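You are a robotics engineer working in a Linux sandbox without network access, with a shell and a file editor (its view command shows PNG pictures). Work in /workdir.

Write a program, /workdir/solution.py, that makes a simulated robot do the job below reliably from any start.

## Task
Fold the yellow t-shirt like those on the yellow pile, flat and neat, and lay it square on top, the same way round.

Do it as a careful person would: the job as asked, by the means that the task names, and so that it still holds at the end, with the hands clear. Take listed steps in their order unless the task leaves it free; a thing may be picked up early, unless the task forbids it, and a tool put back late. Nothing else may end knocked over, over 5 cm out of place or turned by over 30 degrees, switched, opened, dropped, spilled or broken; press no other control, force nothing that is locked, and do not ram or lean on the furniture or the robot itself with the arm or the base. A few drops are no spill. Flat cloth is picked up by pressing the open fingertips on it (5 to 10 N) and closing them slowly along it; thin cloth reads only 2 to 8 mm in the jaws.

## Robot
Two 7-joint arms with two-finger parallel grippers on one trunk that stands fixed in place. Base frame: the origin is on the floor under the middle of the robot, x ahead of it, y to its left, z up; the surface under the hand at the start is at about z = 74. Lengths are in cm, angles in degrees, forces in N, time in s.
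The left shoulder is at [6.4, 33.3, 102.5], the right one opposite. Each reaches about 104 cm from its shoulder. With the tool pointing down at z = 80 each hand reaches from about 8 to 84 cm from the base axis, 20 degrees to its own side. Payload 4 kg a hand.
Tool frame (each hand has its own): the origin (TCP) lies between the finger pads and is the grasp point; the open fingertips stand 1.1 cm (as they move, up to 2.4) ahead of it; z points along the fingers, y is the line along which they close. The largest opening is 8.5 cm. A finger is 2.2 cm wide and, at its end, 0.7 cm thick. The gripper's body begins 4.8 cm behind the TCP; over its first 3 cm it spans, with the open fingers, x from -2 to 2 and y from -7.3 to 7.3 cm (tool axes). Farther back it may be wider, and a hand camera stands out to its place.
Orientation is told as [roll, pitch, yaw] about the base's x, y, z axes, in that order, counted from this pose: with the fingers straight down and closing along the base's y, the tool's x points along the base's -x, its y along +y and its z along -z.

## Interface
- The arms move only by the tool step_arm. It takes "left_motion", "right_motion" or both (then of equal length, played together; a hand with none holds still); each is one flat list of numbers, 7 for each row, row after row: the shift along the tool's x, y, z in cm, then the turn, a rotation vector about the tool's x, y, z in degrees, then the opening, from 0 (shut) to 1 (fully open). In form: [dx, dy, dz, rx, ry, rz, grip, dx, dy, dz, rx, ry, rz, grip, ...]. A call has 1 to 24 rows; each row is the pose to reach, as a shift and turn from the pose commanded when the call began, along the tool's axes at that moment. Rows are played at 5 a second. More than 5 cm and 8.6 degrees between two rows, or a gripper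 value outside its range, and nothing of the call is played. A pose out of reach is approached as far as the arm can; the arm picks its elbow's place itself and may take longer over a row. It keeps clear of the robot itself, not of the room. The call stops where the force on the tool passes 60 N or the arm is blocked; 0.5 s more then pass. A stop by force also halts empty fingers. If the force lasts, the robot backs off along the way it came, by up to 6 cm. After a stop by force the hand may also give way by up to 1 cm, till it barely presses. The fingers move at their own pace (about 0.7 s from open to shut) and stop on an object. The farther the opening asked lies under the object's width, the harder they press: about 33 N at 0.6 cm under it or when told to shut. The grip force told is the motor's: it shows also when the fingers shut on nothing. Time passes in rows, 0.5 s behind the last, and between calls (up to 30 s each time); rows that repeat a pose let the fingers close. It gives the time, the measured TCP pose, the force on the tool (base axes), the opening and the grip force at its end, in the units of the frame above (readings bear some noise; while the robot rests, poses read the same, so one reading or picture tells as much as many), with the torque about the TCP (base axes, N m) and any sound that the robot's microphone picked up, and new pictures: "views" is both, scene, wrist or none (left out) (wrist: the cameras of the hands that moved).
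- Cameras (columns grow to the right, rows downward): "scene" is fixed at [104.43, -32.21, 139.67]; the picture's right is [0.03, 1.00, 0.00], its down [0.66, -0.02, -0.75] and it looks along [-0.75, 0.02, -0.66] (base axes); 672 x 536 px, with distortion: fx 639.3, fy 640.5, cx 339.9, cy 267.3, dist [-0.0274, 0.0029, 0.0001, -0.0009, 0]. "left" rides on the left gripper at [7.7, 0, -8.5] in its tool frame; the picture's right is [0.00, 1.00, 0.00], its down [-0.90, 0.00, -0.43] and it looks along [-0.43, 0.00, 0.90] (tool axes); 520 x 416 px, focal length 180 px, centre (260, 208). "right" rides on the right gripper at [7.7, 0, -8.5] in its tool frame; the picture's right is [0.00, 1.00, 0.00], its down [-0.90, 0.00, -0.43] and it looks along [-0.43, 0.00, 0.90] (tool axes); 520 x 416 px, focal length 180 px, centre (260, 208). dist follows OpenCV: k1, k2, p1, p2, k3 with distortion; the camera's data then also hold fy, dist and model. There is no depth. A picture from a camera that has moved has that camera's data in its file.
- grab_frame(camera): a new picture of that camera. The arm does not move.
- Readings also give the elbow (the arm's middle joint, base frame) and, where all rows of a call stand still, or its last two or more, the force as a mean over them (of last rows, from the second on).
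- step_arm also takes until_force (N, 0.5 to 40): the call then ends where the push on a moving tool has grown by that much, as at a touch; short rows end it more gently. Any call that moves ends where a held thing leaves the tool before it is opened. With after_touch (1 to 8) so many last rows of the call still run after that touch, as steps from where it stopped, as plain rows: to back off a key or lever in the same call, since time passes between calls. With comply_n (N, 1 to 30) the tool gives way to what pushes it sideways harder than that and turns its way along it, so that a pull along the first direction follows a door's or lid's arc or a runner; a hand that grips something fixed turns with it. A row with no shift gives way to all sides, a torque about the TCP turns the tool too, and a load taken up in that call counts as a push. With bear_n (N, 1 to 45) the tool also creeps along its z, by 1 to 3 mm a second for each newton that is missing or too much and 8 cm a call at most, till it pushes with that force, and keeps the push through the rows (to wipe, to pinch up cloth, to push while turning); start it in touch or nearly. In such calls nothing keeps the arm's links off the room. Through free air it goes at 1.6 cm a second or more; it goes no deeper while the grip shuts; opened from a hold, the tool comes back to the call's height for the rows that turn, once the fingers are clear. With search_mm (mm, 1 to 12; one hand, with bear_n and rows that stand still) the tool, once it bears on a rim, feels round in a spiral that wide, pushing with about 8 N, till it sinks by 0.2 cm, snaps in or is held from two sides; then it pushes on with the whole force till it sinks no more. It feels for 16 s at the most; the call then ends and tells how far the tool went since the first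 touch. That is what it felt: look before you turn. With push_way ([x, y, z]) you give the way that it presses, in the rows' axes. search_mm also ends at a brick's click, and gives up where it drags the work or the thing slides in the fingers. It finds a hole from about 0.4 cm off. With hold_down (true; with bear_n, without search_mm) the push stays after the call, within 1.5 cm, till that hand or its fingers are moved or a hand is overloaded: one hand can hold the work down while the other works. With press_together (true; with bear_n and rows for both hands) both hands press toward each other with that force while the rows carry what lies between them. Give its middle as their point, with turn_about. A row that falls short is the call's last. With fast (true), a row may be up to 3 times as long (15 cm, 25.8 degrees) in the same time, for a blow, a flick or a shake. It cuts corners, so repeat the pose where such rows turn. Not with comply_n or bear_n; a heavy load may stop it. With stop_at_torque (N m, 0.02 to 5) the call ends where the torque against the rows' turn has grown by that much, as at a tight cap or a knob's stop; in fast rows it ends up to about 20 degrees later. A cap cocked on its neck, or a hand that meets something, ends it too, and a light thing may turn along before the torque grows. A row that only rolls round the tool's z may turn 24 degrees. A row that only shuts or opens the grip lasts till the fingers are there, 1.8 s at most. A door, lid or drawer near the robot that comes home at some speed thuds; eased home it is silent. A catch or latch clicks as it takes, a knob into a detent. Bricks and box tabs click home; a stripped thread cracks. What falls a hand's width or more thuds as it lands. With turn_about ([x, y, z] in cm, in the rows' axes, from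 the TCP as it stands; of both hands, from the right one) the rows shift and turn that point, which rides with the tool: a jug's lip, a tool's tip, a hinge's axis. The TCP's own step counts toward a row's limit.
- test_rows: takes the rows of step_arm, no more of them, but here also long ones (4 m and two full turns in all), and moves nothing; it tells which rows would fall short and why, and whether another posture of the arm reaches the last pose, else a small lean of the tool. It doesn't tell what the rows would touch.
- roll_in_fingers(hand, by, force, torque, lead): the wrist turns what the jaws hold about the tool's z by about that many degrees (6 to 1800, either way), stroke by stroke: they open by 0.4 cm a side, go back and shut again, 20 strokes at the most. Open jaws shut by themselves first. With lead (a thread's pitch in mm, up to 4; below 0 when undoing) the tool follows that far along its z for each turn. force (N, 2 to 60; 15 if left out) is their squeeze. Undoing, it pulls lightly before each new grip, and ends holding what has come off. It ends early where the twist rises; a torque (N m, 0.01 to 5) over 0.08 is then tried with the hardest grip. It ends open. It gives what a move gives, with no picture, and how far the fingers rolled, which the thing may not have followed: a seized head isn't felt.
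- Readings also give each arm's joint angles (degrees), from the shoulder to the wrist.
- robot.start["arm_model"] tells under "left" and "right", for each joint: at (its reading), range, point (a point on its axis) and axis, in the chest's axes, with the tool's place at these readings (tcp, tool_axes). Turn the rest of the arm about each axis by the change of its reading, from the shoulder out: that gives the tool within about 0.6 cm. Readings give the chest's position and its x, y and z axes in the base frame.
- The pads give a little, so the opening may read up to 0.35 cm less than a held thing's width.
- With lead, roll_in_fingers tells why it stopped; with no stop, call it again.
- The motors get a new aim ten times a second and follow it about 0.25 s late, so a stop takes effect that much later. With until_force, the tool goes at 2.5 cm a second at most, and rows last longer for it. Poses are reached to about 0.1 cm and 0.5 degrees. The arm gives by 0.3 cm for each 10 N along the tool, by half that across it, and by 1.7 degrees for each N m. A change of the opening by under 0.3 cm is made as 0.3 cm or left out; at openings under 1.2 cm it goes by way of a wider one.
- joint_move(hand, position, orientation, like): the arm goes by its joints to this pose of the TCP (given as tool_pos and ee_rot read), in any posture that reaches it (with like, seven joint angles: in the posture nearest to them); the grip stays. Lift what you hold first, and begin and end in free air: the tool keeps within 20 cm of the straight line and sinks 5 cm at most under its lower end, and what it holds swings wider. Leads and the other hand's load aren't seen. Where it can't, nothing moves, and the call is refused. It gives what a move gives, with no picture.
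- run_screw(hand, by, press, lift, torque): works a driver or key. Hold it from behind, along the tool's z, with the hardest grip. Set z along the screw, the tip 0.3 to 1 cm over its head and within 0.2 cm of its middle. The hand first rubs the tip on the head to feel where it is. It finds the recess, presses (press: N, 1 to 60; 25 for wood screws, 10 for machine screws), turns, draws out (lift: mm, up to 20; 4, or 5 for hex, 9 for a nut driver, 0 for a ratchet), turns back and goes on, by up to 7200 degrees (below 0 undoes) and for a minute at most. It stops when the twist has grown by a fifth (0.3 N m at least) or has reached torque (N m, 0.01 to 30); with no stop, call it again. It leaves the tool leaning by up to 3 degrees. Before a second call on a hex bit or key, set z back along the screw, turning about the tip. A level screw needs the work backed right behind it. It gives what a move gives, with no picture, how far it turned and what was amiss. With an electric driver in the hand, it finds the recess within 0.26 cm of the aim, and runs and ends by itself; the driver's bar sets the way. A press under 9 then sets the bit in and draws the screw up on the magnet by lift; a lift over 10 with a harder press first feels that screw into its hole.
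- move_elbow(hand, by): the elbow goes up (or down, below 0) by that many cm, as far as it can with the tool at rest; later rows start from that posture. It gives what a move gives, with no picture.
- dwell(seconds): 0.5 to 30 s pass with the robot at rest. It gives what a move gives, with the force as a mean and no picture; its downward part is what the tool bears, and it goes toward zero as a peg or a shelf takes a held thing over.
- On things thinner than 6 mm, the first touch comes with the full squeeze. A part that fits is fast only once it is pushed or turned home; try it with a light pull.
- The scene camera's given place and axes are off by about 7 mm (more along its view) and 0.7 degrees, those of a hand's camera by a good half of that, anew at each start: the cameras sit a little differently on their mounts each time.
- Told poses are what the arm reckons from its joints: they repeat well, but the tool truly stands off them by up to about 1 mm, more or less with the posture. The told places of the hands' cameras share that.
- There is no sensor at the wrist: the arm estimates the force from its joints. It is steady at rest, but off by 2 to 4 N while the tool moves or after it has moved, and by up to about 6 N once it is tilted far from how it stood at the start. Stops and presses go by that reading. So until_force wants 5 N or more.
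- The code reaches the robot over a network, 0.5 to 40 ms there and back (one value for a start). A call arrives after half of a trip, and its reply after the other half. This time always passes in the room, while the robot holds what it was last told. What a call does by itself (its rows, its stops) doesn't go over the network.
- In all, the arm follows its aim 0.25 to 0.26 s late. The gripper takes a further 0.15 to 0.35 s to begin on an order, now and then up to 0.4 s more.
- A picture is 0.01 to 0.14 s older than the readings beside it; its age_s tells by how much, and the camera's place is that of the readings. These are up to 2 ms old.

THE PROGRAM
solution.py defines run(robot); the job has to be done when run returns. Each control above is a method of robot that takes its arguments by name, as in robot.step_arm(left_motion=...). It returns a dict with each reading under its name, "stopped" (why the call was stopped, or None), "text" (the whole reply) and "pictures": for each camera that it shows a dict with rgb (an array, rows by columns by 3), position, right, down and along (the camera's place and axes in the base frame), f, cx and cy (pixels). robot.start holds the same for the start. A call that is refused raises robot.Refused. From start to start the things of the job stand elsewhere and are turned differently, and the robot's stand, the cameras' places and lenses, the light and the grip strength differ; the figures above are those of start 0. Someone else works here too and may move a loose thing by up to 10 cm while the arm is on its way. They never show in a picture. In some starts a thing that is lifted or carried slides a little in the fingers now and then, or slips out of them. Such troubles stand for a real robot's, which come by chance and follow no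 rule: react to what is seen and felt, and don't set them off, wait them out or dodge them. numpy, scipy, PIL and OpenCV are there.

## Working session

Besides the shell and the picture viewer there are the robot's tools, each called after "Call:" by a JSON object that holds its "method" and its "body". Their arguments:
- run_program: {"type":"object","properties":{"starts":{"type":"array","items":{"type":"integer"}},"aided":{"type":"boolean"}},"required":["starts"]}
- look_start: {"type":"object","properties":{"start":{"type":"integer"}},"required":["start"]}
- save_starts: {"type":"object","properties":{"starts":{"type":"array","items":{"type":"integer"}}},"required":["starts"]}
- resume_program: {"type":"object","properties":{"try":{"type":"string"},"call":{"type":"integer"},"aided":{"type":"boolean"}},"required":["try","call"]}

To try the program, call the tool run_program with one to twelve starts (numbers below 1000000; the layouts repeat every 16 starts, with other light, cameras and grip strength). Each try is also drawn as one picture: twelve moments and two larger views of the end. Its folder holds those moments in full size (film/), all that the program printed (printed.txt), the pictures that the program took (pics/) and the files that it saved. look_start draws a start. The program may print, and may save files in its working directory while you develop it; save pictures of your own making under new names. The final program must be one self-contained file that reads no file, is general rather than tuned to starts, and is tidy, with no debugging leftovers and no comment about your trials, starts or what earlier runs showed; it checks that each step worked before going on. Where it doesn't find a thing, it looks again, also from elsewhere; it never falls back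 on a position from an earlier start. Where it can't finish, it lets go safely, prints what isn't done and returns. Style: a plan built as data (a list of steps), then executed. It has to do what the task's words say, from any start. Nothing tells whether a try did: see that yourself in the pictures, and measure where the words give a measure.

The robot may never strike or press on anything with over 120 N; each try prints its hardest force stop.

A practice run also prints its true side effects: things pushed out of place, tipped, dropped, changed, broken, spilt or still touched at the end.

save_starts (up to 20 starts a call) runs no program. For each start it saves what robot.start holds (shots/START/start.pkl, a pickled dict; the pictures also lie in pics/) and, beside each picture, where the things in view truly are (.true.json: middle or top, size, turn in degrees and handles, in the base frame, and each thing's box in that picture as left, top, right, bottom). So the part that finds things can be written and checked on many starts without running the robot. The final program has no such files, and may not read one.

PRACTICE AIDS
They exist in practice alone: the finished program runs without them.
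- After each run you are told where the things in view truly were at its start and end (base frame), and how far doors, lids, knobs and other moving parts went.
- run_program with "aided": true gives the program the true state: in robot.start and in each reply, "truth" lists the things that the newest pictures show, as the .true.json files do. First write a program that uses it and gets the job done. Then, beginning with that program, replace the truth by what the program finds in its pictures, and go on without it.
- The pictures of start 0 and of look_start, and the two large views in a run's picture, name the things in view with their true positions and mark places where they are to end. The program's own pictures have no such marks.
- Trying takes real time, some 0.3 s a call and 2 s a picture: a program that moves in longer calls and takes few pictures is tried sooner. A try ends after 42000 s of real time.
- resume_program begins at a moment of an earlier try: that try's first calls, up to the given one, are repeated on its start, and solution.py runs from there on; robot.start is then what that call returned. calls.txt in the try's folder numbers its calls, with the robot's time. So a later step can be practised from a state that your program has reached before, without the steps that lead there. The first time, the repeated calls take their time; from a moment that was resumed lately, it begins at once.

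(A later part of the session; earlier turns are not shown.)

```bash
cd /workdir; sed -n 1,330p dev/d_job.py
```

```text
# ---------------------------------------------------------------- the table and what stands on it

CORNERS = np.array([(-1, -1), (1, -1), (1, 1), (-1, 1)])
HELD = 0.08                                     # the least opening that means cloth in the jaws
ROUNDING = np.array([0.45, 0.6])                # rounded edges make a pile look this much smaller on each side
PARKED = 2.0                                    # how near to its goal the pile is pushed
GRIP = 6.6                                      # the folded shirt is held this far to each side of its middle


class Bench(Arms):
    """Looks at the table, and keeps track of its free room and of the pile."""

    def __init__(self, robot):
        super().__init__(robot)
        self.shots = [robot.start["pictures"][hand] for hand in HANDS]
        self.into = self.edge = self.inside = self.room = None
        self.pile = self.home = self.half = self.top = None
        self.misses = 0

    def aside(self):
        """A shift of the viewpoint that changes with every fruitless look."""
        return way(137 * self.misses) * min(6 * self.misses, 14)

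    def rest_pose(self, hand):
        heading = angle(self.into) + (20 if hand == "left" else -15)
        return above(SHOULDER[hand][:2] + 46 * way(heading), 32), tool(heading, 12), FULL_OPEN

    def withdraw(self, goals):
        """Takes empty hands up and away to these poses."""
        rise = {hand: (self.tip(hand) + 7 * UP,) for hand in goals if self.tip(hand)[2] < TABLE_Z + 15}
        self.travel(goals, *[rise] * bool(rise))
        self.right_wrists(goals)

    def look(self, place, height):
        """The right hand's picture from over a place; an empty left hand keeps out of it."""
        goals = {"right": view_pose("right", place, height)}
        if self.opening["left"] > 0 and apart(self.tip("left"), self.rest_pose("left")[0]) > 3:
            goals["left"] = self.rest_pose("left")
        self.withdraw(goals)
        return self.picture("right")

    def map_table(self):
        green = table_seen(self.shots)
        cloth = np.any([sample_mask(shot, above(ROOM.xy, 0), is_cloth(shot)) for shot in self.shots], 0)
        self.inside = np.minimum(ROOM.depth(hull(largest(green))), ROOM.xy @ self.into - self.edge)
        self.room = ROOM.depth(~opened((self.inside > 1.5) & ~green & ~grown(cloth, 4), 3))
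        cv2.imwrite('map.png', np.dstack([np.clip(self.room * 20, 0, 255), np.clip(self.inside * 20, 0, 255), cloth * 255]).astype(np.uint8))  #dev

    def survey(self):
        seen = table_seen(self.shots[:2])
        if seen.sum() * ROOM.cell ** 2 < 300:
            self.go({hand: view_pose(hand, SHOULDER[hand][:2] + (50, 0) + self.aside(), 55) for hand in HANDS})
            self.shots[:2] = [self.picture(hand) for hand in HANDS]
            raise Setback("the table is not in view")
        self.into, near = front_edge(largest(seen))
        self.edge = near + 1.2                  # the table's green front face makes its edge look nearer
        goals = {}
        for hand, x, y, height in (("left", -18, 25, 46), ("right", -20, 29, 54)):
            foot = SHOULDER[hand][:2] + self.into * (self.edge - SHOULDER[hand][:2] @ self.into)
            goals[hand] = view_pose(hand, Frame(foot, self.into).at(x, y) + self.aside(), height)
        self.go({hand: self.unwinding(hand, goals[hand]) for hand in HANDS}, goals, fast=True)
        self.shots += [self.picture(hand) for hand in HANDS]
        self.map_table()

    def pile_gap(self, xy, pile=None):
        """Distance from the pile, whose shirts do not lie quite flush."""
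        x, y = (pile or self.pile).own(xy)
        return np.maximum(np.abs(x) - self.half[0] - 0.5, np.abs(y - 0.6) - self.half[1] - 0.6)

    def free(self, xy):
        return np.minimum(ROOM.read(self.room, xy), self.pile_gap(xy))

    def shirt_view(self, shot, place, radius=42, height=0.4):
        """The cloth on the table, without the pile."""
        eye = np.array(shot["position"])

        def allowed(level):
            sights = [eye + (level - eye) * (TABLE_Z + z - eye[2]) / (level[..., 2:] - eye[2])
                      for z in np.linspace(0, self.top, 4)]
            return (ROOM.read(self.inside, level[..., :2]) > -2) & (self.pile_gap(np.array(sights)[..., :2]) > 0.5).all(0)

        return View(shot, place, height, radius, allowed)

    def pile_view(self, shot, place, height):
        return View(shot, place, height, 22, lambda level: apart(level[..., :2], place) < 21)

    def find_pile(self):
        """Knows the pile by its print and outline, and feels how high it is."""
        fits, level = [], 5
        for shot in self.shots[-2:]:
            brown = sample_mask(shot, above(ROOM.xy, level), is_print(shot)) & (self.inside > 0)
            count, patches = cv2.connectedComponents(opened(brown, 2).astype(np.uint8))
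            for patch in range(1, count):
                with suppress(Setback):
                    fits.append(self.pile_view(shot, ROOM.xy[patches == patch].mean(0), level).fit_folded())
        frame, size, misfit = min(fits, key=lambda fit: fit[2], default=(None, None, np.inf))
        log('   pile candidates', [(r1(f[0].origin), r1(f[1]), round(f[2], 2)) for f in fits])  #dev
        if misfit > 2.5:
            self.misses += 1
            raise Setback("no pile is in view")
        middle = frame.at(0, size[1] / 2)
        self.travel({"right": (above(middle, 17), tool(bearing("right", middle)), 3), "left": self.rest_pose("left")})
        self.go({"right": (above(middle, 11),)})
        touched = self.go({"right": (above(middle, 1),), "step": 0.5}, until_force=6)
        self.top = self.tip("right")[2] - TABLE_Z
        self.go({"right": (self.tip("right") + 5 * UP,)})
        if not touched or self.top > 10:
            raise Setback("the pile's top was not felt")
        self.half = None
        self.measure_pile(Frame(middle, frame.up))
        self.home = self.pile

    def measure_pile(self, expected):
        """Finds the pile's middle and axes near the expected ones; the first time, also its size."""
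        for attempt in range(3):
            place = expected.origin + 5 * attempt * way(120 * attempt)
            shot = self.look(place, self.top + 34 + 5 * attempt)
            with suppress(Setback):
                view = self.pile_view(shot, place, self.top - 1)
                if self.half is None:
                    frame, size, misfit = view.fit_folded()
                else:
                    size = 2 * (self.half - ROUNDING)
                    frame, _, misfit = view.fit(lambda: folded_shape(*size), Frame(expected.at(0, -self.half[1]), expected.up), most=4)
                    misfit = np.median(np.abs(misfit))
                view.draw(f'v{self.calls:03d}_pile', frame, folded_shape(*size))  #dev
                if misfit < 1.5:
                    self.half, self.pile = size / 2 + ROUNDING, Frame(frame.at(0, size[1] / 2 + 0.45), frame.up)
                    log(f'[{self.calls}] t={self.state["clock"]} pile', r1(self.pile.origin), round(angle(frame.up), 1), 'expected', r1(expected.origin), 'size', r1(size), 'misfit', round(misfit, 2), 'top', round(self.top, 2), 'truth', [(t['centre'], wrap(t['yaw'] + 90)) for k, t in self.truths.items() if k != 'shirt'])  #dev
                    return
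        raise Setback("the pile is not where it was expected")

    def pushing_side(self, centre, stroke):
        """The normal of the face that a stroke pushes on, and the point beside it where the fingers go down."""
        axis = int(abs(stroke @ self.pile.up) > abs(stroke @ self.pile.right))
        ahead = (self.pile.right, self.pile.up)[axis]
        ahead = ahead * np.sign(stroke @ ahead)
        return ahead, centre - ahead * (self.half[axis] + 3.3)

    def first_stroke(self, goal, room):
        """A push along one of the pile's axes, aslant only as far as friction allows, in the roomier order."""
        x, y = self.pile.own(goal)

        def cost(centre, end):
            if apart(centre, end) < PARKED:
                return 0
            start = self.pushing_side(centre, end - centre)[1]
            corners = Frame(end, self.pile.up).at(*(CORNERS * self.half).T)
            return (5 + over(11 - ROOM.read(room, start)) ** 2 / 8 + over(27 - apart(start, SHOULDER["right"][:2])) ** 2 / 8
                    + (over(2 - ROOM.read(room, corners)) ** 2 + over(-4 - ROOM.read(self.inside, corners)) ** 2).sum())

        stops = [self.pile.at(np.clip(x, -abs(y) / 5, abs(y) / 5), y), self.pile.at(x, np.clip(y, -abs(x) / 5, abs(x) / 5))]
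        least = min(3, max(apart(stop, self.pile.origin) for stop in stops))
        stops = [stop for stop in stops if apart(stop, self.pile.origin) >= least]
        return min(stops, key=lambda stop: cost(self.pile.origin, stop) + cost(stop, goal)) - self.pile.origin

    def push_pile(self, stroke):
        """Slides the pile with the fingertips on its lowest shirt; close to the shoulder the hand rolls aside."""
        ahead, start = self.pushing_side(self.pile.origin, stroke)
        end = start + 2.5 * ahead + stroke
        if abs(wrap(angle(ahead) - bearing("right", start))) > 125:
            axes = tool(angle(-ahead))
        else:
            choices = tool(angle(ahead), 10, np.array(sorted(range(-40, 41, 5), key=abs)))
            axes = choices[np.argmin(over(strain("right", above(start, 1.3), choices[..., 2]) + 0.3))]
        opening, height = (4.5, 1.3) if abs(axes[2, 1]) < 0.2 else (2.5, 0.5 + sag(axes))
        log('   push', r1(self.pile.own(self.pile.origin + stroke)), 'from', r1(start), 'roll', round(np.degrees(np.arcsin(axes[2, 1]))), 'lean', round(np.degrees(np.arcsin(axes[2, 0]))))  #dev
        self.travel({"right": (above(start, self.top + 12), axes, opening)})
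        self.go({"right": (above(start, self.top + 1.5), axes)})
        blocked = self.go({"right": (above(start, height), axes), "step": 0.5}, until_force=8)
        if blocked and self.tip("right")[2] > TABLE_Z + height + 0.7:
            raise Setback("there is no room for the fingers beside the pile")
        height = self.tip("right")[2] - TABLE_Z + 0.3 * blocked
        blocked = self.go({"right": (above(end, height), axes), "step": 0.5}, until_force=20)
        self.show(f'pushed, blocked {blocked}'); self.picture('scene')  #dev
        reached = self.tip("right")[:2]
        self.go({"right": (above(reached - 2 * ahead, height + 1),)}, {"right": (above(reached - 2 * ahead, self.top + 6),)})
        self.measure_pile(Frame(self.pile.origin + stroke + reached - end, self.pile.up))
        if blocked:
            raise Setback("the pile does not slide")

    def move_pile(self, goal, shirt=None):
        """Slides the pile to a place, keeping clear of the shirt in a view."""
        room = self.room if shirt is None else np.minimum(self.room, 4 - shirt.grid.read(shirt.depth, ROOM.xy))
        for _ in range(6):
            if apart(self.pile.origin, goal) < PARKED:
                return
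            self.push_pile(self.first_stroke(goal, room))
        raise Setback("the pile does not go where it is pushed")

    def return_pile(self):
        self.measure_pile(self.pile)
        self.move_pile(self.home.origin)
        if abs(wrap(angle(self.pile.up) - angle(self.home.up))) > 25:
            print("The pile stands turned against how it stood.")


# ---------------------------------------------------------------- handling cloth

class Hands(Bench):
    """Pinches, lays, folds and lets go of cloth."""

    def press_and_shut(self, low, shifts, clear, press):
        self.go({hand: (low[hand] + clear * UP,) for hand in low})
        before = {hand: self.push(hand) for hand in low}
        if V['bear']:  #dev
            self.go({"rows": 2 + int(3 * clear), **{hand: () for hand in low}},  #dev
                    {"rows": 4, **{hand: (self.tip(hand) + shifts[hand], None, 0) for hand in low}}, {"rows": 3}, bear_n=press)  #dev
            for h in low: log(f'   pinch(bear) {h} at {r1(low[h])} dz {self.tip(h)[2] - low[h][2]:.2f} F {before[h]} {self.push(h)} width {self.width(h)} t={self.state["clock"]}')  #dev
            return  #dev
        self.go({"step": 0.5, **{hand: (low[hand] - 0.9 * UP,) for hand in low}}, until_force=6)
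        deep = {hand: self.tip(hand) - UP * (np.clip((press - self.push(hand) + before[hand]) / 18, 0.15, 0.5)
                                             + 0.2 * self.axes(hand)[2, 0]) for hand in low}
        touch = {h: (round(self.tip(h)[2] - low[h][2], 2), self.push(h)) for h in low}  #dev
        self.go({hand: (deep[hand],) for hand in low},
                {"rows": 2, **{hand: (deep[hand] + shifts[hand], None, 1.5) for hand in low}},
                {hand: (None, None, 0) for hand in low})
        for h in low: log(f'   pinch {h} at {r1(low[h])} touch {touch[h]} F {before[h]} {self.push(h)} width {self.width(h)} t={self.state["clock"]}')  #dev

    def pinch(self, grips, across=None, opening=3.5, rest=0.35, least=HELD, clear=1.0):
        """Pinches cloth of thickness `rest`; a grip is a place and the direction from the cloth's edge inward.
        With `across` the jaws close along that direction, and the inner finger stays where it is."""
        headings = {hand: [bearing(hand, place)] if across is None else [angle(across) + 90, angle(across) - 90]
                    for hand, (place, _) in grips.items()}
        axes = self.stances({hand: above(place, rest) for hand, (place, _) in grips.items()}, headings, PINCHING)
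        for attempt in range(3):
            low = {hand: above(place + 0.7 * attempt * inward, rest + 1.1 * abs(axes[hand][2, 0]))
                   for hand, (place, inward) in grips.items()}
            if attempt == 0:
                self.travel({hand: (low[hand] + (clear + 1 + sag(axes[hand])) * UP - 6 * axes[hand][:, 2], axes[hand], opening)
                             for hand in low})
            else:
                self.go({hand: (None, None, opening) for hand in low}, {hand: (self.tip(hand) + 2 * UP,) for hand in low})
            shifts = {hand: axes[hand][:, 1] * (0 if across is None else axes[hand][:2, 1] @ across) * opening / 2 for hand in low}
            self.press_and_shut(low, shifts, clear, 8 + 2 * attempt)
            grips = {hand: grip for hand, grip in grips.items() if self.width(hand) < (least if attempt < 2 else HELD)}
            if not grips:
                return
        raise Setback("the fingers found no hold")

    def tauten(self, most):
        """Draws the right hand away from the left until the cloth between them pulls; gives the span to keep."""
        self.go({hand: (self.tip(hand) + 5 * UP,) for hand in HANDS})
        left, right = (self.tip(hand) for hand in HANDS)
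        taut = self.go({"step": 0.5, "right": (left + unit(right - left) * most,)}, until_force=6)
        log(f'   tauten {apart(left, right):.1f} -> {apart(left, self.tip("right")):.1f} taut {taut} F {self.state["left_force"]} {self.state["right_force"]}')  #dev
        return apart(left, self.tip("right")) - 1.2 * taut

    def lay(self, ends, trail, drop, drag, rest, manner, support=0.0):
        """Lifts what both hands hold clear of the table and lays it down, the hands coming to `ends`;
        the cloth, which hangs down by `drop`, is left trailing in the direction `trail`."""
        left, right = (self.tip(hand) for hand in HANDS)
        line, middle = ends["right"] - ends["left"], (ends["left"] + ends["right"]) / 2
        turn = wrap(angle(line) - angle(right - left))
        low = self.stances({hand: above(ends[hand], support + rest) for hand in HANDS},
                           {hand: [heading_of(self.axes(hand)) + turn] for hand in HANDS}, manner)
        start, goal = (left + right) / 2, above(middle + trail * (drop + drag), support + drop + 3)
        high = self.stances({hand: goal + np.r_[ends[hand] - middle, 0] for hand in HANDS},
                            {hand: [heading_of(low[hand])] for hand in HANDS}, ALOFT)
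        legs = []
        for rise, share in ((0.45, 0.2), (0.95, 0.55), (1, 1)):
            centre = start + (goal - start) * (share, share, rise)
            span = np.interp(rise, (0, 1), (apart(left[:2], right[:2]), np.linalg.norm(line)))
            half = np.r_[way(angle(line) - turn * (1 - share)) * span / 2, 0]
            legs.append({hand: (centre + sign * half, between(self.axes(hand), high[hand], share))
                         for hand, sign in zip(HANDS, (-1, 1))})
        legs.append({"rows": 3})
        if support: self.go(*legs); legs = []; self.picture('scene'); self.show('hanging')  #dev
        for back, height, share, step in ((drop - 3, drop - 4, 0.1, 3.5), (3, rest + 1.5, 1, 3.5), (0, rest, 1, 1.8)):
            legs.append({"step": step, **{hand: (above(ends[hand] + trail * back, support + height + share * sag(low[hand])),
                                                 between(high[hand], low[hand], share)) for hand in HANDS}})
        self.go(*legs)
        self.show(f'laid, turn {turn:.0f}')  #dev
        self.check_hold(HANDS)

    def fold_over(self, ends, rest):
        """Carries what the hands hold over the lying cloth to `ends`."""
        starts = {hand: self.tip(hand)[:2] for hand in ends}
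        low = self.stances({hand: above(ends[hand], rest) for hand in ends},
                           {hand: [heading_of(self.axes(hand))] for hand in ends}, LAYING)
        length = max(apart(starts[hand], ends[hand]) for hand in ends)
        arc = (0.2, 0.5 + 0.2 * length), (0.5, 1 + 0.36 * length), (0.85, rest + 0.1 * length), (1, rest)
        self.go(*[{"step": 2.5, **{hand: (above(starts[hand] + share * (ends[hand] - starts[hand]), height + sag(low[hand])),
                                          between(self.axes(hand), low[hand], share)) for hand in ends}}
                  for share, height in arc])
        self.show('folded over')  #dev
        self.check_hold(ends)

    def check_hold(self, hands):
        if any(self.width(hand) < HELD for hand in hands):
            raise Setback("the cloth has slipped from the fingers")

    def let_go(self, hands, out=np.zeros(2), opening=3.0):
        """Opens, strokes the pinched edge flat in the direction `out`, and rises."""
        ends = {hand: self.tip(hand) + np.r_[out * (0.2 + abs(self.axes(hand)[:2, 1] @ unit(out))), 0.2] for hand in hands}
        self.go({hand: (None, None, opening) for hand in hands}, {"rows": 2, **{hand: (ends[hand],) for hand in hands}},
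                {hand: (ends[hand] + 4 * UP - 3 * self.axes(hand)[:, 2],) for hand in hands})


# ---------------------------------------------------------------- the job

FOLD = 9.0                                      # the side folds lie this far from the shirt's middle
HANG = np.array([-0.5, 0.87])                   # the way the heap is drawn out, in the axes of the working place

# Where the hands work on the shirt, in its axes: the left hand, the right hand, their height.
FLAT_STATIONS = [((11, 8), (-12, 48), 0), ((12, 10), (13, 38), 0), ((14, 3), (-14, 3), 0), ((14, 52), (-14, 52), 44),
                 ((11.5, 40), (-11.5, 40), 0), ((11.5, -8), (-11.5, -8), 42), ((GRIP, 3), (-GRIP, 3), 0),
                 ((GRIP, 39), (-GRIP, 39), 0)]
DIAGONAL_STATIONS = [((23, 0), (-23, 0), 0), ((23, 34), (-23, 34), 30), ((23, 0), (12, 27), 0)]

# Points of the shirt's right half, and the free room that the cloth or a hand needs there.
FLAT_ROOM = [(0, 0, 3), (BODY, 0, 3), (BODY, 15, 3), (22.5, 34, 1.5), (12, 42, 3), (0, LENGTH, 3), (4, 15, 3), (7, 29, 3),
             (14, 2, 7.5), (11.5, 40, 7.5)]
DIAGONAL_ROOM = [(23, 0, 8), (0, 0, 3), (0, 14, 3), (20, 14, 2), (10, 27, 6)]
HALVED = {1: [(FOLD, 0, 3), (FOLD, 11, 3), (FOLD, 22, 3), (0, 11, 3), (GRIP, 20, 7.5)],
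          -1: [(FOLD, 44, 3), (FOLD, 33, 3), (FOLD, 22, 3), (0, 33, 3), (GRIP, 24, 7.5)]}


def cramping(frames, needs, room, most=np.inf):
    """A cost for shirts in these frames lacking the free room that they need."""
    return sum(over(min(need, most) - room(frames.at(sign * x, y))) ** 2 / 4 for x, y, need in needs for sign in (-1, 1))


class Job(Hands):
    """The steps of the plan."""

    def __init__(self, robot):
        super().__init__(robot)
```

```bash
cd /workdir; sed -n 330,630p dev/d_job.py
```

```text
        super().__init__(robot)
        self.place = self.spot = self.parking = self.waiting = None
        self.shirt = self.view = self.package = self.size = None

    def parkings(self):
        """Places for the pile where both hands reach over it, and their costs."""
        centres = ROOM.xy[::3, ::3][self.inside[::3, ::3] > 8]
        centres = np.r_[[self.pile.origin], centres[apart(centres, self.pile.origin) < 45]]
        pile, (x, y) = Frame(centres, self.pile.up), self.pile.own(centres)
        corners = np.array([pile.at(*corner) for corner in CORNERS * self.half])
        cost = (over(apart(pile.at(-GRIP, self.half[1] + 2), SHOULDER["left"][:2]) - 100) ** 2 / 2
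                + over(26 - apart(pile.at(0, -self.half[1] - 3.3), SHOULDER["right"][:2])) ** 2 / 12
                + over(11.5 - ROOM.read(self.inside, centres)) ** 2 / 2
                + (over(3 - ROOM.read(self.room, corners)) ** 2).sum(0)
                + np.hypot(x, y) / 20 + (np.hypot(x, y) > 0) + (np.minimum(np.abs(x), np.abs(y)) > np.hypot(x, y) / 5))
        best = np.argsort(cost)[:120]
        return centres[best], cost[best]

    def rank(self, frames, stations, needs, cost, count):
        """The best frames to work in and their costs, by reach, by the room on the table and between the arms."""
        cost = (cost + sum(effort(hand, frames.at(*at), height) for *ats, height in stations for hand, at in zip(HANDS, ats)) / 3
                + cramping(frames, needs, lambda xy: ROOM.read(self.room, xy))
                + 2 * cramping(frames, needs, lambda xy: ROOM.read(self.inside, xy), 3))
        best = np.argsort(cost)[:count]
        frames = Frame(frames.origin[best], frames.up[best])
        return frames, cost[best] + sum(crowding(frames.at(*left), frames.at(*right), height) for left, right, height in stations) / 3

    def spots(self):
        """Places where the shirt can lie spread in reach of both hands, the pile aside, and their costs."""
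        origins = ROOM.xy[::4, ::4][(self.inside[::4, ::4] > 2) & (self.room[::4, ::4] > 3)]
        origins = origins[apart(origins, SHOULDER["left"][:2]) < 110]
        ups = way(angle(self.pile.up) + np.arange(-180, -19, 5))
        spots = Frame(np.repeat(origins, len(ups), 0), np.tile(ups, (len(origins), 1)))
        return self.rank(spots, FLAT_STATIONS, FLAT_ROOM, effort("right", spots.at(15, 1), 50) / 10, 2500)

    def choose_places(self):
        """Chooses where to work on the shirt, where the pile takes it, and where the pile waits until then."""
        self.view = self.shirt_view(self.shots[-1], self.pile.origin + 25 * left_of(self.into), 60, 1.5)
        self.place = self.view.centre
        (spots, spot_cost), (centres, parking_cost) = self.spots(), self.parkings()
        parked = Frame(centres, self.pile.up)
        early = (cramping(spots, FLAT_ROOM, lambda xy: self.pile_gap(xy[:, None], parked))
                 + over(2 - self.pile_gap(self.view.rim[::6, None], parked).min(0)) ** 2 / 2)
        late = (cramping(spots, HALVED[V['half']], lambda xy: self.pile_gap(xy[:, None], parked))
                + cramping(spots, FLAT_ROOM, self.pile_gap)[:, None])
        cost = spot_cost[:, None] + parking_cost + np.minimum(early, late)
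        best = spot, parking = np.unravel_index(np.argmin(cost), cost.shape)
        self.spot, self.parking = Frame(spots.origin[spot], spots.up[spot]), centres[parking]
        self.waiting = self.parking if early[best] < late[best] else self.pile.origin
        uv = lambda p: r1([(p - SHOULDER["left"][:2]) @ -left_of(self.into), p @ self.into - self.edge])  #dev
        log(f'   PLACES spot {uv(self.spot.origin)} up {wrap(angle(self.spot.up) - angle(self.into)):.0f} cost {spot_cost[spot]:.1f}; pile {uv(self.pile.origin)} to {uv(self.parking)} own {r1(self.pile.own(self.parking))} cost {parking_cost[parking]:.1f} reach {apart(parked.at(-GRIP, self.half[1] + 2)[parking], SHOULDER["left"][:2]):.0f}; early {early[best]:.1f} late {late[best]:.1f}')  #dev

    def clear_place(self):
        self.move_pile(self.waiting, self.view)

    def fetch_pile(self):
        self.measure_pile(self.pile)
        self.move_pile(self.parking, self.view)

    def find_shirt(self):
        for attempt in range(5):
            place = self.place if attempt == 0 else self.spot.at(0, LENGTH / 2) + 20 * (attempt - 1) / 3 * way(120 * attempt)
            with suppress(Setback):
                view = self.shirt_view(self.look(place, 40 if attempt == 0 else 55), place, 60)
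                self.place = view.centre
                if apart(view.centre, place) > 8:
                    view = self.shirt_view(self.look(self.place, 44), self.place)
                return view
        raise Setback("the shirt is not on the table")

    def take_tip(self):
        """The right hand takes the heap's sharpest tip, or the right shoulder of a shirt that lies open."""
        view = self.find_shirt()
        scores = view.sharpness()
        if view.area(view.mask) > 1000:
            fits = [view.fit(flat_shape, Frame(view.centre - up * LENGTH / 2, up)) for up in way(np.arange(0, 360, 45))]
            frame = min(fits, key=lambda fit: np.abs(fit[2]).mean())[0]
            scores = -apart(view.rim, frame.at(9 if view.face_up else -9, LENGTH)) / 20
        point, inward = view.grip(scores - over(effort("right", view.rim) - 2) / 10 - over(5 - self.free(view.rim)) / 30
                                  - over(1.5 - ROOM.read(self.inside, view.rim)))
        view.draw(f'v{self.calls:03d}_tip', self.spot, marks=[point]); self.tell(self.spot)  #dev
        self.pinch({"right": (point + 1.8 * inward, inward)}, clear=2.5)

    def draw_out(self):
        """Hangs the shirt from the right hand and draws it out on the table; the left hand takes its far end."""
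        tail, along = self.spot.at(11, 8), self.spot.at(*HANG) - self.spot.origin
        top, end = above(tail - 12 * along, 52), above(tail + 46 * along, 10)
        self.place = self.spot.at(0, LENGTH / 2)
        self.go({"right": (self.tip("right") + 14 * UP,)}, {"right": (top, tool(bearing("right", top)))}, {"rows": 2},
                {"right": (end, tool(bearing("right", end)))})
        self.check_hold(["right"])
        self.travel({"left": view_pose("left", tail, 30)})
        view = self.shirt_view(self.picture("left"), tail, 24)
        point, inward = view.grip(apart(view.rim, end[:2]))
        view.draw(f'v{self.calls:03d}_tail', self.spot, marks=[point]); self.tell(self.spot)  #dev
        if effort("left", point) > 50 or ROOM.read(self.inside, point) < 0:
            raise Setback("the shirt's far end is out of reach")
        self.pinch({"left": (point + 1.8 * inward, inward)})

    def open_out(self):
        """Lays the shirt by its diagonal, which bares the other corner of the hem; the right hand takes that."""
        x, y, turn = (a.ravel() for a in np.meshgrid(np.arange(-22, 15, 3), np.arange(3, 31, 3), np.arange(-70, 31, 10)))
        frames = Frame(self.spot.at(x, y), way(angle(self.spot.up) + turn))
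        cost = cramping(frames, DIAGONAL_ROOM, self.pile_gap) + np.hypot(x + 10, y - 18) / 15 + np.abs(turn + 20) / 30
        frames, cost = self.rank(frames, DIAGONAL_STATIONS, DIAGONAL_ROOM, cost, 100)
        middle, trail = frames.origin[np.argmin(cost)], frames.up[np.argmin(cost)]
        along, span = left_of(trail), apart(self.tip("left"), self.tip("right")) + 0.5
        held = middle - along * span / 2
        log(f'   diagonal {r1(self.spot.own(middle))} turn {wrap(angle(trail) - angle(self.spot.up)):.0f} cost {cost.min():.1f} span {span:.1f}')  #dev
        self.lay({"left": held, "right": held + along * span}, trail, 27, 7, 1.3, LOOSE)
        self.let_go(["right"], -2 * trail)
        place = held + 17 * along + 17 * trail
        view = self.shirt_view(self.look(place, 44), place)
        point, inward = view.grip(view.rim @ (0.94 * trail - 0.34 * along) - 9 * over(apart(view.rim, held) - 34))
        view.draw(f'v{self.calls:03d}_corner', self.spot, marks=[point]); self.tell(self.spot); log('   corner', r1(self.spot.own(point)), round(apart(point, held), 1))  #dev
        if apart(point, held) < 16 or ROOM.read(self.inside, point) < 0:
            raise Setback("the hem's other corner does not show")
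        self.pinch({"right": (point + 2 * inward, inward)})

    def lay_flat(self, by_hem, span):
        if V['taut']:  #dev
            span = self.tauten(span + 4)  #dev
        y, trail = (3.5, self.spot.up) if by_hem else (LENGTH - 5, -self.spot.up)
        self.lay({"left": self.spot.at(span / 2, y), "right": self.spot.at(-span / 2, y)}, trail, LENGTH - 3.5, 8, 0.9, LOOSE)
        self.let_go(HANDS, -2.5 * trail)

    def look_at_shirt(self, height=52):
        self.view = self.shirt_view(self.look(self.place, height), self.place)

    def spread(self):
        """Lays the shirt face down, by hem and shoulders in turn, until it lies smooth."""
        span = 28
        for count in range(V['lays']):
            by_hem = count % 2 == 0
            self.lay_flat(by_hem, span)
            self.look_at_shirt()
            view = self.view
            self.shirt, _, misfit = view.fit(flat_shape, self.spot)
            x, y = self.shirt.own(view.rim)
            flaw, wrinkles = np.abs(misfit).mean(), view.wrinkles(self.shirt, 2 * BODY, 3, LENGTH - 6)
            sleeves = min(x.max(), -x.min())
            log(f'[{self.calls}] t={self.state["clock"]} FLAT {count} flaw {flaw:.2f} max {np.abs(misfit).max():.1f} wrinkles {wrinkles:.2f} sleeves {x.min():.1f} {x.max():.1f} area {view.area(view.mask):.0f} face up {view.face_up} at {r1(self.spot.own(self.shirt.origin))}'); view.draw(f'v{self.calls:03d}_flat', self.shirt, flat_shape()); self.tell(self.shirt)  #dev
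            if view.face_up or flaw > 3.2 - 0.5 * count:
                raise Setback("the shirt lies face up" if view.face_up else "the shirt lies tangled")
            if flaw < 0.7 and wrinkles < 0.08 and sleeves > 20 and count >= V['least']:
                return
            if count == V['lays'] - 1: return  #dev
            grips = {}
            for hand, sign in zip(HANDS, (1, -1)):
                corner = self.shirt.at(sign * 11.5, LENGTH + 1) if by_hem else self.shirt.at(sign * (BODY + 6), -6)
                point, inward = view.grip(-apart(view.rim, corner))
                grips[hand] = point + 2.3 * inward, inward
            span = apart(grips["left"][0], grips["right"][0])
            self.pinch(grips, -self.shirt.up if by_hem else self.shirt.up, 3.0)
        raise Setback("the shirt does not lie smooth")

    def fold_in(self, outward, y, opening, rest, shift=0.0):
        """Pinches the side of the shirt at the height y and turns it over the fold's line."""
        middle = self.shirt.at(0, y)
        edge = min(self.view.extent(middle + self.shirt.up * d, outward) for d in (-0.6, 0.6))
        while ROOM.read(self.inside, middle + edge * outward) < 0:
            edge -= 0.5
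        self.pinch({"right": (middle + outward * (edge - 0.5 - opening / 2), -outward)}, -outward, opening)
        held = (self.tip("right")[:2] - middle) @ outward
        end = self.shirt.at(0, min(y, 35) + shift) + outward * min(2 * FOLD - held, held - 3)
        log(f'   fold in: y {y:.1f} edge {edge:.1f} held {held:.1f} to {r1(self.shirt.own(end))}')  #dev
        self.fold_over({"right": end}, rest)

    def fold_side(self, sign):
        outward = sign * self.shirt.right
        x, y = self.shirt.own(self.view.rim)
        point, inward = self.view.grip(sign * x - 0.4 * np.abs(y - 33))
        self.fold_in(outward, self.shirt.own(point + 2 * inward)[1], 3.5, 1.6, V['shift'])
        with suppress(Setback):
            tip_y = self.shirt.own(self.tip("right")[:2])[1]
            ys = tip_y + np.sign(self.axes("right")[:2, 0] @ self.shirt.up) * np.array([2, 4, 6])
            close = self.shirt_view(self.picture("right"), self.shirt.at(0, tip_y), 18, 1.0)
            excess = np.median([close.extent(self.shirt.at(0, at), outward) for at in ys]) - FOLD
            close.draw(f'v{self.calls:03d}_crease', self.shirt); log(f'   crease excess {excess:.1f}')  #dev
            if 0.7 < excess < 4:
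                self.go({"step": 1.5, "right": (self.tip("right") - np.r_[outward * 2 * (excess - 0.2), 0],)})
        self.let_go(["right"], -0.5 * outward)
        for attempt in range(3):
            self.look_at_shirt(48)
            x, y = self.shirt.own(self.view.rim)
            log(f'[{self.calls}] t={self.state["clock"]} SIDE {sign} {attempt}', r1([self.view.extent(self.shirt.at(0, at), outward) for at in range(2, 43, 4)]), 'other', r1([self.view.extent(self.shirt.at(0, at), -outward) for at in range(2, 43, 8)])); self.view.draw(f'v{self.calls:03d}_side', self.shirt, folded_shape(2 * FOLD, LENGTH)); self.tell(self.shirt)  #dev
            if (sign * x).max() < FOLD + 2:
                return
            if attempt == 2: return  #dev
            point, inward = self.view.grip(np.where(sign * x > FOLD + 2, sign * x - 0.25 * y, -99))
            self.fold_in(outward, self.shirt.own(point + 2.2 * inward)[1], V['small'], 1.1)
            self.let_go(["right"], -V['sweep'] * outward, 2.5)
        raise Setback("a side does not stay folded")

    def end_grips(self, frame, width, y, out, opening):
        """Grips for both hands at one end of the folded shirt, the end that lies in the direction `out` from y."""
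        grips = {}
        for hand, sign in zip(HANDS, (1, -1)):
            inner = frame.at(0, y) + sign * np.sign(frame.right @ self.spot.right) * frame.right * min(width / 2 - 2.2, GRIP + 1)
            edge = min(self.view.extent(inner + frame.right * d, out) for d in (-0.6, 0.6))
            grips[hand] = inner + out * (edge - V['margin'] - opening / 2), -out
        return grips

    def fold_half(self):
        strip, (width, length), misfit = self.view.fit(folded_shape, self.shirt, (2 * FOLD, LENGTH))
        log(f'   strip {width:.1f} x {length:.1f} misfit {np.abs(misfit).mean():.2f} max {misfit.max():.1f} at {r1(self.shirt.own(strip.origin))}')  #dev
        crease, out = (length - 1) / 2, strip.up * V['half']
        self.pinch(self.end_grips(strip, width, crease, out, 3.5), -out, 3.5, 0.6, 0.28)
        self.fold_over({hand: self.tip(hand)[:2] - 2 * (strip.own(self.tip(hand)[:2])[1] - crease) * strip.up for hand in HANDS}, 2.2)
        self.let_go(HANDS, -2.5 * out)
        expected = Frame(strip.at(0, crease) + 0.6 * out, -out)
        place = expected.at(0, length / 4)
        self.view = self.shirt_view(self.look(place, 36), place, 30, 0.9)
        self.package, self.size, misfit = self.view.fit(folded_shape, expected, (width, length / 2))
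        log(f'[{self.calls}] t={self.state["clock"]} PACKAGE {r1(self.size)} misfit {np.abs(misfit).mean():.2f} max {misfit.max():.1f} min {misfit.min():.1f}'); self.view.draw(f'v{self.calls:03d}_package', self.package, folded_shape(*self.size)); self.tell(self.package)  #dev

    def stack(self):
        """Takes the folded shirt by the corners of its fold and lays it on the pile."""
        width, length = self.size
        self.pinch(self.end_grips(self.package, width, 6, -self.package.up, V['wide']), self.package.up, V['wide'], 1.0, 0.4, 1.5)
        held = {hand: self.package.own(self.tip(hand)[:2]) for hand in HANDS}
        log('   held at', r1(list(held.values())))  #dev
        ends = {hand: self.pile.at(sign * abs(held[hand][0]), held[hand][1] - length / 2) for hand, sign in zip(HANDS, (-1, 1))}
        self.lay(ends, self.pile.up, length - np.mean([y for _, y in held.values()]), 2, 1.6, LAYING, self.top)
        self.picture('scene')  #dev
        self.let_go(HANDS, -V['final'] * self.pile.up, 3.5)
        view = self.pile_view(self.look(self.pile.origin, self.top + 34), self.pile.origin, self.top + 0.5)
        x, y = self.pile.own(view.rim)
        log(f'[{self.calls}] t={self.state["clock"]} ON PILE x {r1([x.min(), x.max()])} y {r1([y.min(), y.max()])} half {r1(self.half)} print', r1(self.pile.own(view.grid.xy[view.print].mean(0))) if view.face_up else None); view.draw(f'v{self.calls:03d}_stacked', Frame(self.pile.at(0, -20), self.pile.up), (CORNERS * self.half + (0, 20)).T); self.tell(self.pile); self.picture('left')  #dev

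    def put_down(self):
        """After a setback: lays what is still held on the working place, and opens the hands."""
        holding = [hand for hand in HANDS if self.opening[hand] == 0 and self.width(hand) >= HELD]
        carrier = next((hand for hand in holding[::-1] if self.tip(hand)[2] > TABLE_Z + 12), None)
        others = [hand for hand in HANDS if hand != carrier]
        self.let_go(others)
        if self.into is None:
            return
        self.withdraw({hand: self.rest_pose(hand) for hand in others})
        if carrier:
            top, end = above(self.spot.at(4, 2), 50), above(self.spot.at(8, 32), 6)
            self.go({carrier: (above(self.tip(carrier)[:2], 45),)}, {carrier: (top, tool(bearing(carrier, top)))},
                    {carrier: (end, tool(bearing(carrier, end)))})
            self.let_go([carrier])


# Each step: what it achieves, how, and the step to go back to when it does not work out.
PLAN = [
    ("map the table", Job.survey, "map the table"),
    ("find the pile", Job.find_pile, "map the table"),
    ("choose the working place", Job.choose_places, "map the table"),
    ("clear the working place", Job.clear_place, "clear the working place"),
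    ("pick up the shirt", Job.take_tip, "pick up the shirt"),
    ("draw the shirt out", Job.draw_out, "pick up the shirt"),
    ("open the shirt out", Job.open_out, "pick up the shirt"),
    ("spread the shirt face down", Job.spread, "pick up the shirt"),
    ("fold in one side", lambda job: job.fold_side(V['first']), "pick up the shirt"),
    ("fold in the other side", lambda job: job.fold_side(-V['first']), "pick up the shirt"),
    ("fold the shirt in half", Job.fold_half, "pick up the shirt"),
    ("bring the pile in reach of both hands", Job.fetch_pile, "bring the pile in reach of both hands"),
    ("lay the shirt on the pile", Job.stack, "pick up the shirt"),
    ("put the pile back", Job.return_pile, "put the pile back"),
]
MOST_SETBACKS, MOST_SECONDS = 4, 200


def run(robot):
    variants(robot)  #dev
    job, names = Job(robot), [name for name, _, _ in PLAN]
    step = setbacks = 0
    while step < len(PLAN):
        name, action, fallback = PLAN[step]
        log(f'== {name} t={job.state["clock"]} call {job.calls}')  #dev
        try:
            action(job)
            if step > 3: job.picture('scene')  #dev
            step += 1
        except (Setback, ValueError, IndexError, KeyError, TypeError) as trouble:
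            if not isinstance(trouble, Setback): import traceback; log(traceback.format_exc())  #dev
            print(f"Could not {name}: {trouble}.")
            log('   SETBACK', trouble); job.show('setback')  #dev
            for _ in range(3):
                with suppress(Setback):
                    job.put_down()
                    break
            step, setbacks = names.index(fallback), setbacks + 1
            if setbacks > MOST_SETBACKS or job.state["clock"] > MOST_SECONDS:
                break
    undone = names[step:]
    if undone and job.home is not None:
        with suppress(Setback):
            job.return_pile()
            undone.pop()
    print("Not done: " + "; ".join(undone) + "." if undone else "The shirt lies folded on the pile.")
    log('END', job.state['clock'], undone)  #dev
```

```bash
cd /workdir; cat dev/mock.py dev/mockrun.py dev/mall.sh dev/load.py dev/vs.py; ls runs runs/*| head -60
```

```text
"""Kinematic stand-in for the robot: checks row limits, reach and joint ranges."""
import numpy as np, pickle, copy
from scipy.spatial.transform import Rotation as Rot
R0=np.diag([-1.,1,-1])
class Refused(Exception): pass
class Kin:
    def __init__(s,m,chest):
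        s.q0=np.radians(m['at']); s.P=np.array(m['point'])+chest; s.A=np.array(m['axis'],float); s.A/=np.linalg.norm(s.A,axis=1)[:,None]
        s.t=np.array(m['tcp'])+chest; s.R=Rot.from_matrix(np.array(m['tool_axes']).T).as_matrix(); s.lim=np.radians(m['range'])
    def fk(s,q):
        R=np.eye(3); t=np.zeros(3); P=[];A=[]
        Q=Rot.from_rotvec(s.A*(q-s.q0)[:,None]).as_matrix()
        for i in range(7):
            P.append(R@s.P[i]+t); A.append(R@s.A[i])
            t=t+R@(s.P[i]-Q[i]@s.P[i]); R=R@Q[i]
        return R@s.t+t,R@s.R,np.array(P),np.array(A)
    def ik(s,q,p,R,it=30):
        q=q.copy()
        for k in range(it):
            t,Q,P,A=s.fk(q)
            e=np.r_[(p-t)/30,Rot.from_matrix(R@Q.T).as_rotvec()]
            J=np.vstack([np.cross(A,t-P).T/30,A.T])
            Ji=J.T@np.linalg.inv(J@J.T+2e-3*np.eye(6))
            dq=Ji@e
            if k<2: dq+=(np.eye(7)-Ji@J)@(-0.05*q*np.array([0,0,1,0,1,0,0.3]))
            dq*=min(1,0.3/np.abs(dq).max())
            q=np.clip(q+dq,s.lim[:,0],s.lim[:,1])
            if k>2 and np.abs(e).max()<5e-4: break
        t,Q,P,A=s.fk(q)
        return q,np.linalg.norm(p-t),np.degrees(Rot.from_matrix(R@Q.T).magnitude())
class Mock:
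    Refused=Refused
    def __init__(s,start,world=None):
        import json
        s.start=pickle.load(open(f'/workdir/shots/{start}/start.pkl','rb'))
        seen={}
        for c in ['scene','left','right']:
            for t in json.load(open(f'/workdir/shots/{start}/pics/000_{c}.true.json'))['things']:
                t.pop('box',None); seen[json.dumps(t)]=t
        s.start['truth']=list(seen.values())
        s.K={h:Kin(s.start['arm_model'][h],np.array(s.start['chest position'])) for h in('left','right')}
        s.q={h:s.K[h].q0.copy() for h in s.K}; s.w={h:8.5 for h in s.K}; s.t=0; s.short=0; s.world=world; s.calls=0; s.mingap=99; s.near={}; s.film=[]
    def pose(s,h): return s.K[h].fk(s.q[h])[:2]
    def reply(s,stopped=None):
        s.calls+=1
        r={'stopped':stopped,'text':'','clock':round(s.t,1),'pictures':{},'truth':s.world.truth() if s.world else s.start['truth']}
        for h in s.K:
            p,R,P,A=s.K[h].fk(s.q[h])
            r[h+'_tool_pos']=[float(v) for v in p.round(2)]; r[h+'_ee_rot']=[float(v) for v in Rot.from_matrix(R@R0).as_euler('xyz',degrees=True).round(1)]
            r[h+'_force']=r[h+'_mean force']=[0,0,round(s.push(h),1)]; r[h+'_width']=s.world.width(h,s.w[h]) if s.world else max(s.w[h],0.4); r[h+'_joint angles']=[float(v) for v in np.degrees(s.q[h]).round(1)]; r[h+'_elbow']=list(P[3]); r[h+'_grasp_force']=0
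        return r
    def push(s,h):
        p,R=s.pose(h); sn=0.637-(8.5-s.w[h])/2/5.715; t=p+R[:,2]*(1.1+5.715*(np.sqrt(1-sn*sn)-0.771)); z=t[2]-1.1*abs(R[2,0])-(s.w[h]/2+.7)*abs(R[2,1])
        g=s.world.ground(np.array([[t[0],t[1],99.]]))[0]+.3 if s.world else 74.4
        box=p-8*R[:,2]-6.2*R[:,0]; cam=p-8.5*R[:,2]+9*R[:,0]
        if g>70 and min(box[2],cam[2])<74.7: print('  MOCK: gripper body at the table',h)
        F=max(0,(g-z)*20)
        if F>30: print(f'  MOCK: {h} presses {F:.0f} N call {s.calls+1}')
        return F
    def gap(s):
        pts={}
        for h in s.K:
            p,R,P,A=s.K[h].fk(s.q[h]); c=[P[1],P[3],P[5],p-5*R[:,2]]
            pts[h]=np.vstack([np.linspace(c[i],c[i+1],10) for i in range(3)])
        return np.linalg.norm(pts['left'][:,None]-pts['right'][None],axis=2).min()
    def step_arm(s,left_motion=None,right_motion=None,fast=False,until_force=None,views=None,bear_n=None,**kw):
        M={h:np.array(m,float).reshape(-1,7) for h,m in(('left',left_motion),('right',right_motion)) if m is not None}
        n={len(m) for m in M.values()}; assert len(n)==1; n=n.pop(); assert 1<=n<=24
        k=3 if fast else 1; P0={h:s.pose(h) for h in M}
        for h,m in M.items():
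            assert np.isfinite(m).all()
            d=np.linalg.norm(np.diff(np.vstack([np.zeros(3),m[:,:3]]),axis=0),axis=1)
            Rs=Rot.from_rotvec(np.vstack([np.zeros(3),m[:,3:6]]),degrees=True); a=np.degrees((Rs[:-1].inv()*Rs[1:]).magnitude())
            if d.max()>5*k or a.max()>8.6*k or m[:,6].min()<0 or m[:,6].max()>1: raise Refused(f'row too far {d.max():.1f} {a.max():.1f}')
        stopped=None; creep={h:0 for h in M}
        for i in range(n):
            qs={h:s.q[h].copy() for h in M}
            for h,m in M.items():
                creep[h]+=.4*(bool(bear_n) and s.push(h)<3); p=P0[h][0]+P0[h][1]@(m[i,:3]+[0,0,creep[h]]); R=P0[h][1]@Rot.from_rotvec(m[i,3:6],degrees=True).as_matrix()
                s.q[h],ep,er=s.K[h].ik(s.q[h],p,R); s.w[h]=8.5*m[i,6]
                if ep>0.5 or er>2:
                    print(f'  MOCK: {h} row {i+1}/{n} short by {ep:.1f} cm {er:.0f} deg at {p.round()} q={np.degrees(s.q[h]).round()}'); s.short+=1; stopped='short'
                if s.push(h)>(until_force or 1e9)/2: stopped='the force on the tool changed by as much as was asked'
            if until_force and s.world and len(s.world.held)==2 and s.world.taut(s): stopped='taut'
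            s.t+=max(0.2,max(np.degrees(np.abs(s.q[h]-qs[h]).max()) for h in M)/50)
            g=s.gap(); s.mingap=min(s.mingap,g)
            if g<13: s.near[s.calls+1]=min(s.near.get(s.calls+1,99),round(g))
            if s.world: s.world.step(s)
            if stopped: break
        s.t+=0.5
        if s.world: s.world.step(s); s.world.step(s); s.film.append(s.world.top())
        return s.reply(stopped)
    def joint_move(s,hand,position,orientation,like):
        print('  MOCK: joint_move',hand); s.q[hand]=s.K[hand].ik(np.radians(like),np.array(position),Rot.from_euler('xyz',orientation,degrees=True).as_matrix()@R0,200)[0]; s.t+=4; return s.reply()
    def dwell(s,seconds): s.t+=seconds; return s.reply()
    def test_rows(s,**kw): return s.reply()
    def grab_frame(s,camera):
        r=s.reply()
        if camera=='scene': r['pictures']={'scene':s.start['pictures']['scene']}; return r
        p,R=s.pose(camera)
        cam=dict(position=p+R@[7.7,0,-8.5],right=R[:,1],down=R@[-.902,0,-.431],along=R@[-.431,0,.902],f=180.5,cx=260.,cy=208.)
        cam['rgb']=s.world.render(cam) if s.world else np.zeros((416,520,3),np.uint8)
        r['pictures']={camera:cam}; return r
import sys,runpy,os,numpy as np,cv2
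sys.path.insert(0,'/workdir/dev'); from mock import Mock; from world import World
exec(open('/workdir/dev/ortho.py').read())
for k in map(int,sys.argv[1:]):
    os.makedirs(f'/tmp/mr/{k}',exist_ok=True); os.chdir(f'/tmp/mr/{k}')
    m=Mock(k%16); m.world=World(m,Table(*front_edge(list(m.start['pictures'].values()))),k); m.start['truth']=m.world.truth()
    try: runpy.run_path('/workdir/solution.py')['run'](m)
    finally:
        print(k,'time',round(m.t),'calls',m.calls,'short',m.short,'gap',round(m.mingap),m.near)
        F=[f for i,f in enumerate(m.film) if i==0 or np.abs(f.astype(int)-m.film[i-1]).mean()>.25]
        while len(F)%5: F.append(F[0]*0)
        cv2.imwrite(f'/tmp/mr/{k}/film.png',np.vstack([np.hstack(F[i:i+5]) for i in range(0,len(F),5)])[...,::-1])
cd /workdir
(OMP_NUM_THREADS=1 python3 dev/mockrun.py 0 1 2 3 4 5 6 7 > /tmp/o1 2>&1 & OMP_NUM_THREADS=1 python3 dev/mockrun.py 8 9 10 11 12 13 14 15 > /tmp/o2 2>&1; wait); cat /tmp/o1 /tmp/o2 | uniq -w 22 | cut -c1-170
for k in $(seq 0 15); do echo $k $(grep -ho "PLACES.*" /tmp/mr/$k/log.txt | cut -c8-) pushes $(grep -c "   push " /tmp/mr/$k/log.txt) $(grep -o "roll -\?[1-9][0-9]* lean" /tmp/mr/$k/log.txt | cut -d' ' -f2) $(grep "TIGHT\|FLIP" /tmp/mr/$k/log.txt | sed 's/TIGHT /T/'); done
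import json,glob,os,sys,pickle
os.makedirs('/tmp/mr',exist_ok=True); _c=os.getcwd(); os.chdir('/tmp/mr')
for _f in ('a_head','b_arm','c_see'): exec(open(f'/workdir/dev/{_f}.py').read())
os.chdir(_c)
def loadcam(f):
    c=json.load(open(f[:-4]+'.json')); c={k:(np.array(v) if isinstance(v,list) else v) for k,v in c.items()}
    c['rgb']=cv2.imread(f)[...,::-1].copy(); return c
def pics(run): return sorted(glob.glob(f'/workdir/runs/{run}/pics/*.png'))
def starts(k): return [loadcam(f'/workdir/shots/{k}/pics/000_{c}.png') for c in ('scene','left','right')]
def tile(ims,cols,out='/workdir/pics/v.png'):
    h=max(i.shape[0] for i in ims); w=max(i.shape[1] for i in ims)
    ims=[np.pad(i,((0,h-i.shape[0]),(0,w-i.shape[1]),(0,0))) for i in ims]
    while len(ims)%cols: ims.append(ims[0]*0)
    cv2.imwrite(out,np.vstack([np.hstack(ims[i:i+cols]) for i in range(0,len(ims),cols)]))
import sys,glob,cv2,numpy as np,os
def tile(ims,cols,out='/workdir/pics/v.png'):
    h=max(i.shape[0] for i in ims); w=max(i.shape[1] for i in ims)
    ims=[np.pad(i,((0,h-i.shape[0]),(0,w-i.shape[1]),(0,0))) for i in ims]
    while len(ims)%cols: ims.append(ims[0]*0)
    cv2.imwrite(out,np.vstack([np.hstack(ims[i:i+cols]) for i in range(0,len(ims),cols)]))
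b,ks,kinds=sys.argv[1],sys.argv[2].split(','),sys.argv[3].split(',')
cols=int(sys.argv[4]) if len(sys.argv)>4 else 6
ims=[]
for k in ks:
    for f in sorted(glob.glob(f'/workdir/runs/{b}_start{k}/v*.png')):
        if f[:-4].split('_')[-1] in kinds:
            im=cv2.imread(f); cv2.putText(im,k+' '+os.path.basename(f)[1:-4],(3,14),0,.5,(255,255,255),1); ims.append(im)
tile(ims,cols,sys.argv[5] if len(sys.argv)>5 else '/workdir/pics/v.png'); print(len(ims))
runs:
002_start10
003_start10
003_start11
003_start2
003_start3
004_start1
004_start10
004_start11
004_start12
004_start13
004_start14
004_start2
004_start3
004_start4
004_start7
004_start8
004_start9
005_start0
005_start1
005_start10
005_start13
005_start15
005_start2
005_start3
005_start4
005_start5
005_start6
005_start8
005_start9
006_start1
006_start10
006_start11
006_start12
006_start13
006_start14
006_start2
006_start3
006_start4
006_start5
006_start7
006_start8
007_start1
008_start2

runs/002_start10:
calls.txt
film
film.png
pics
printed.txt
solution.py

runs/003_start10:
calls.txt
film
film.png
pics
printed.txt
solution.py
```

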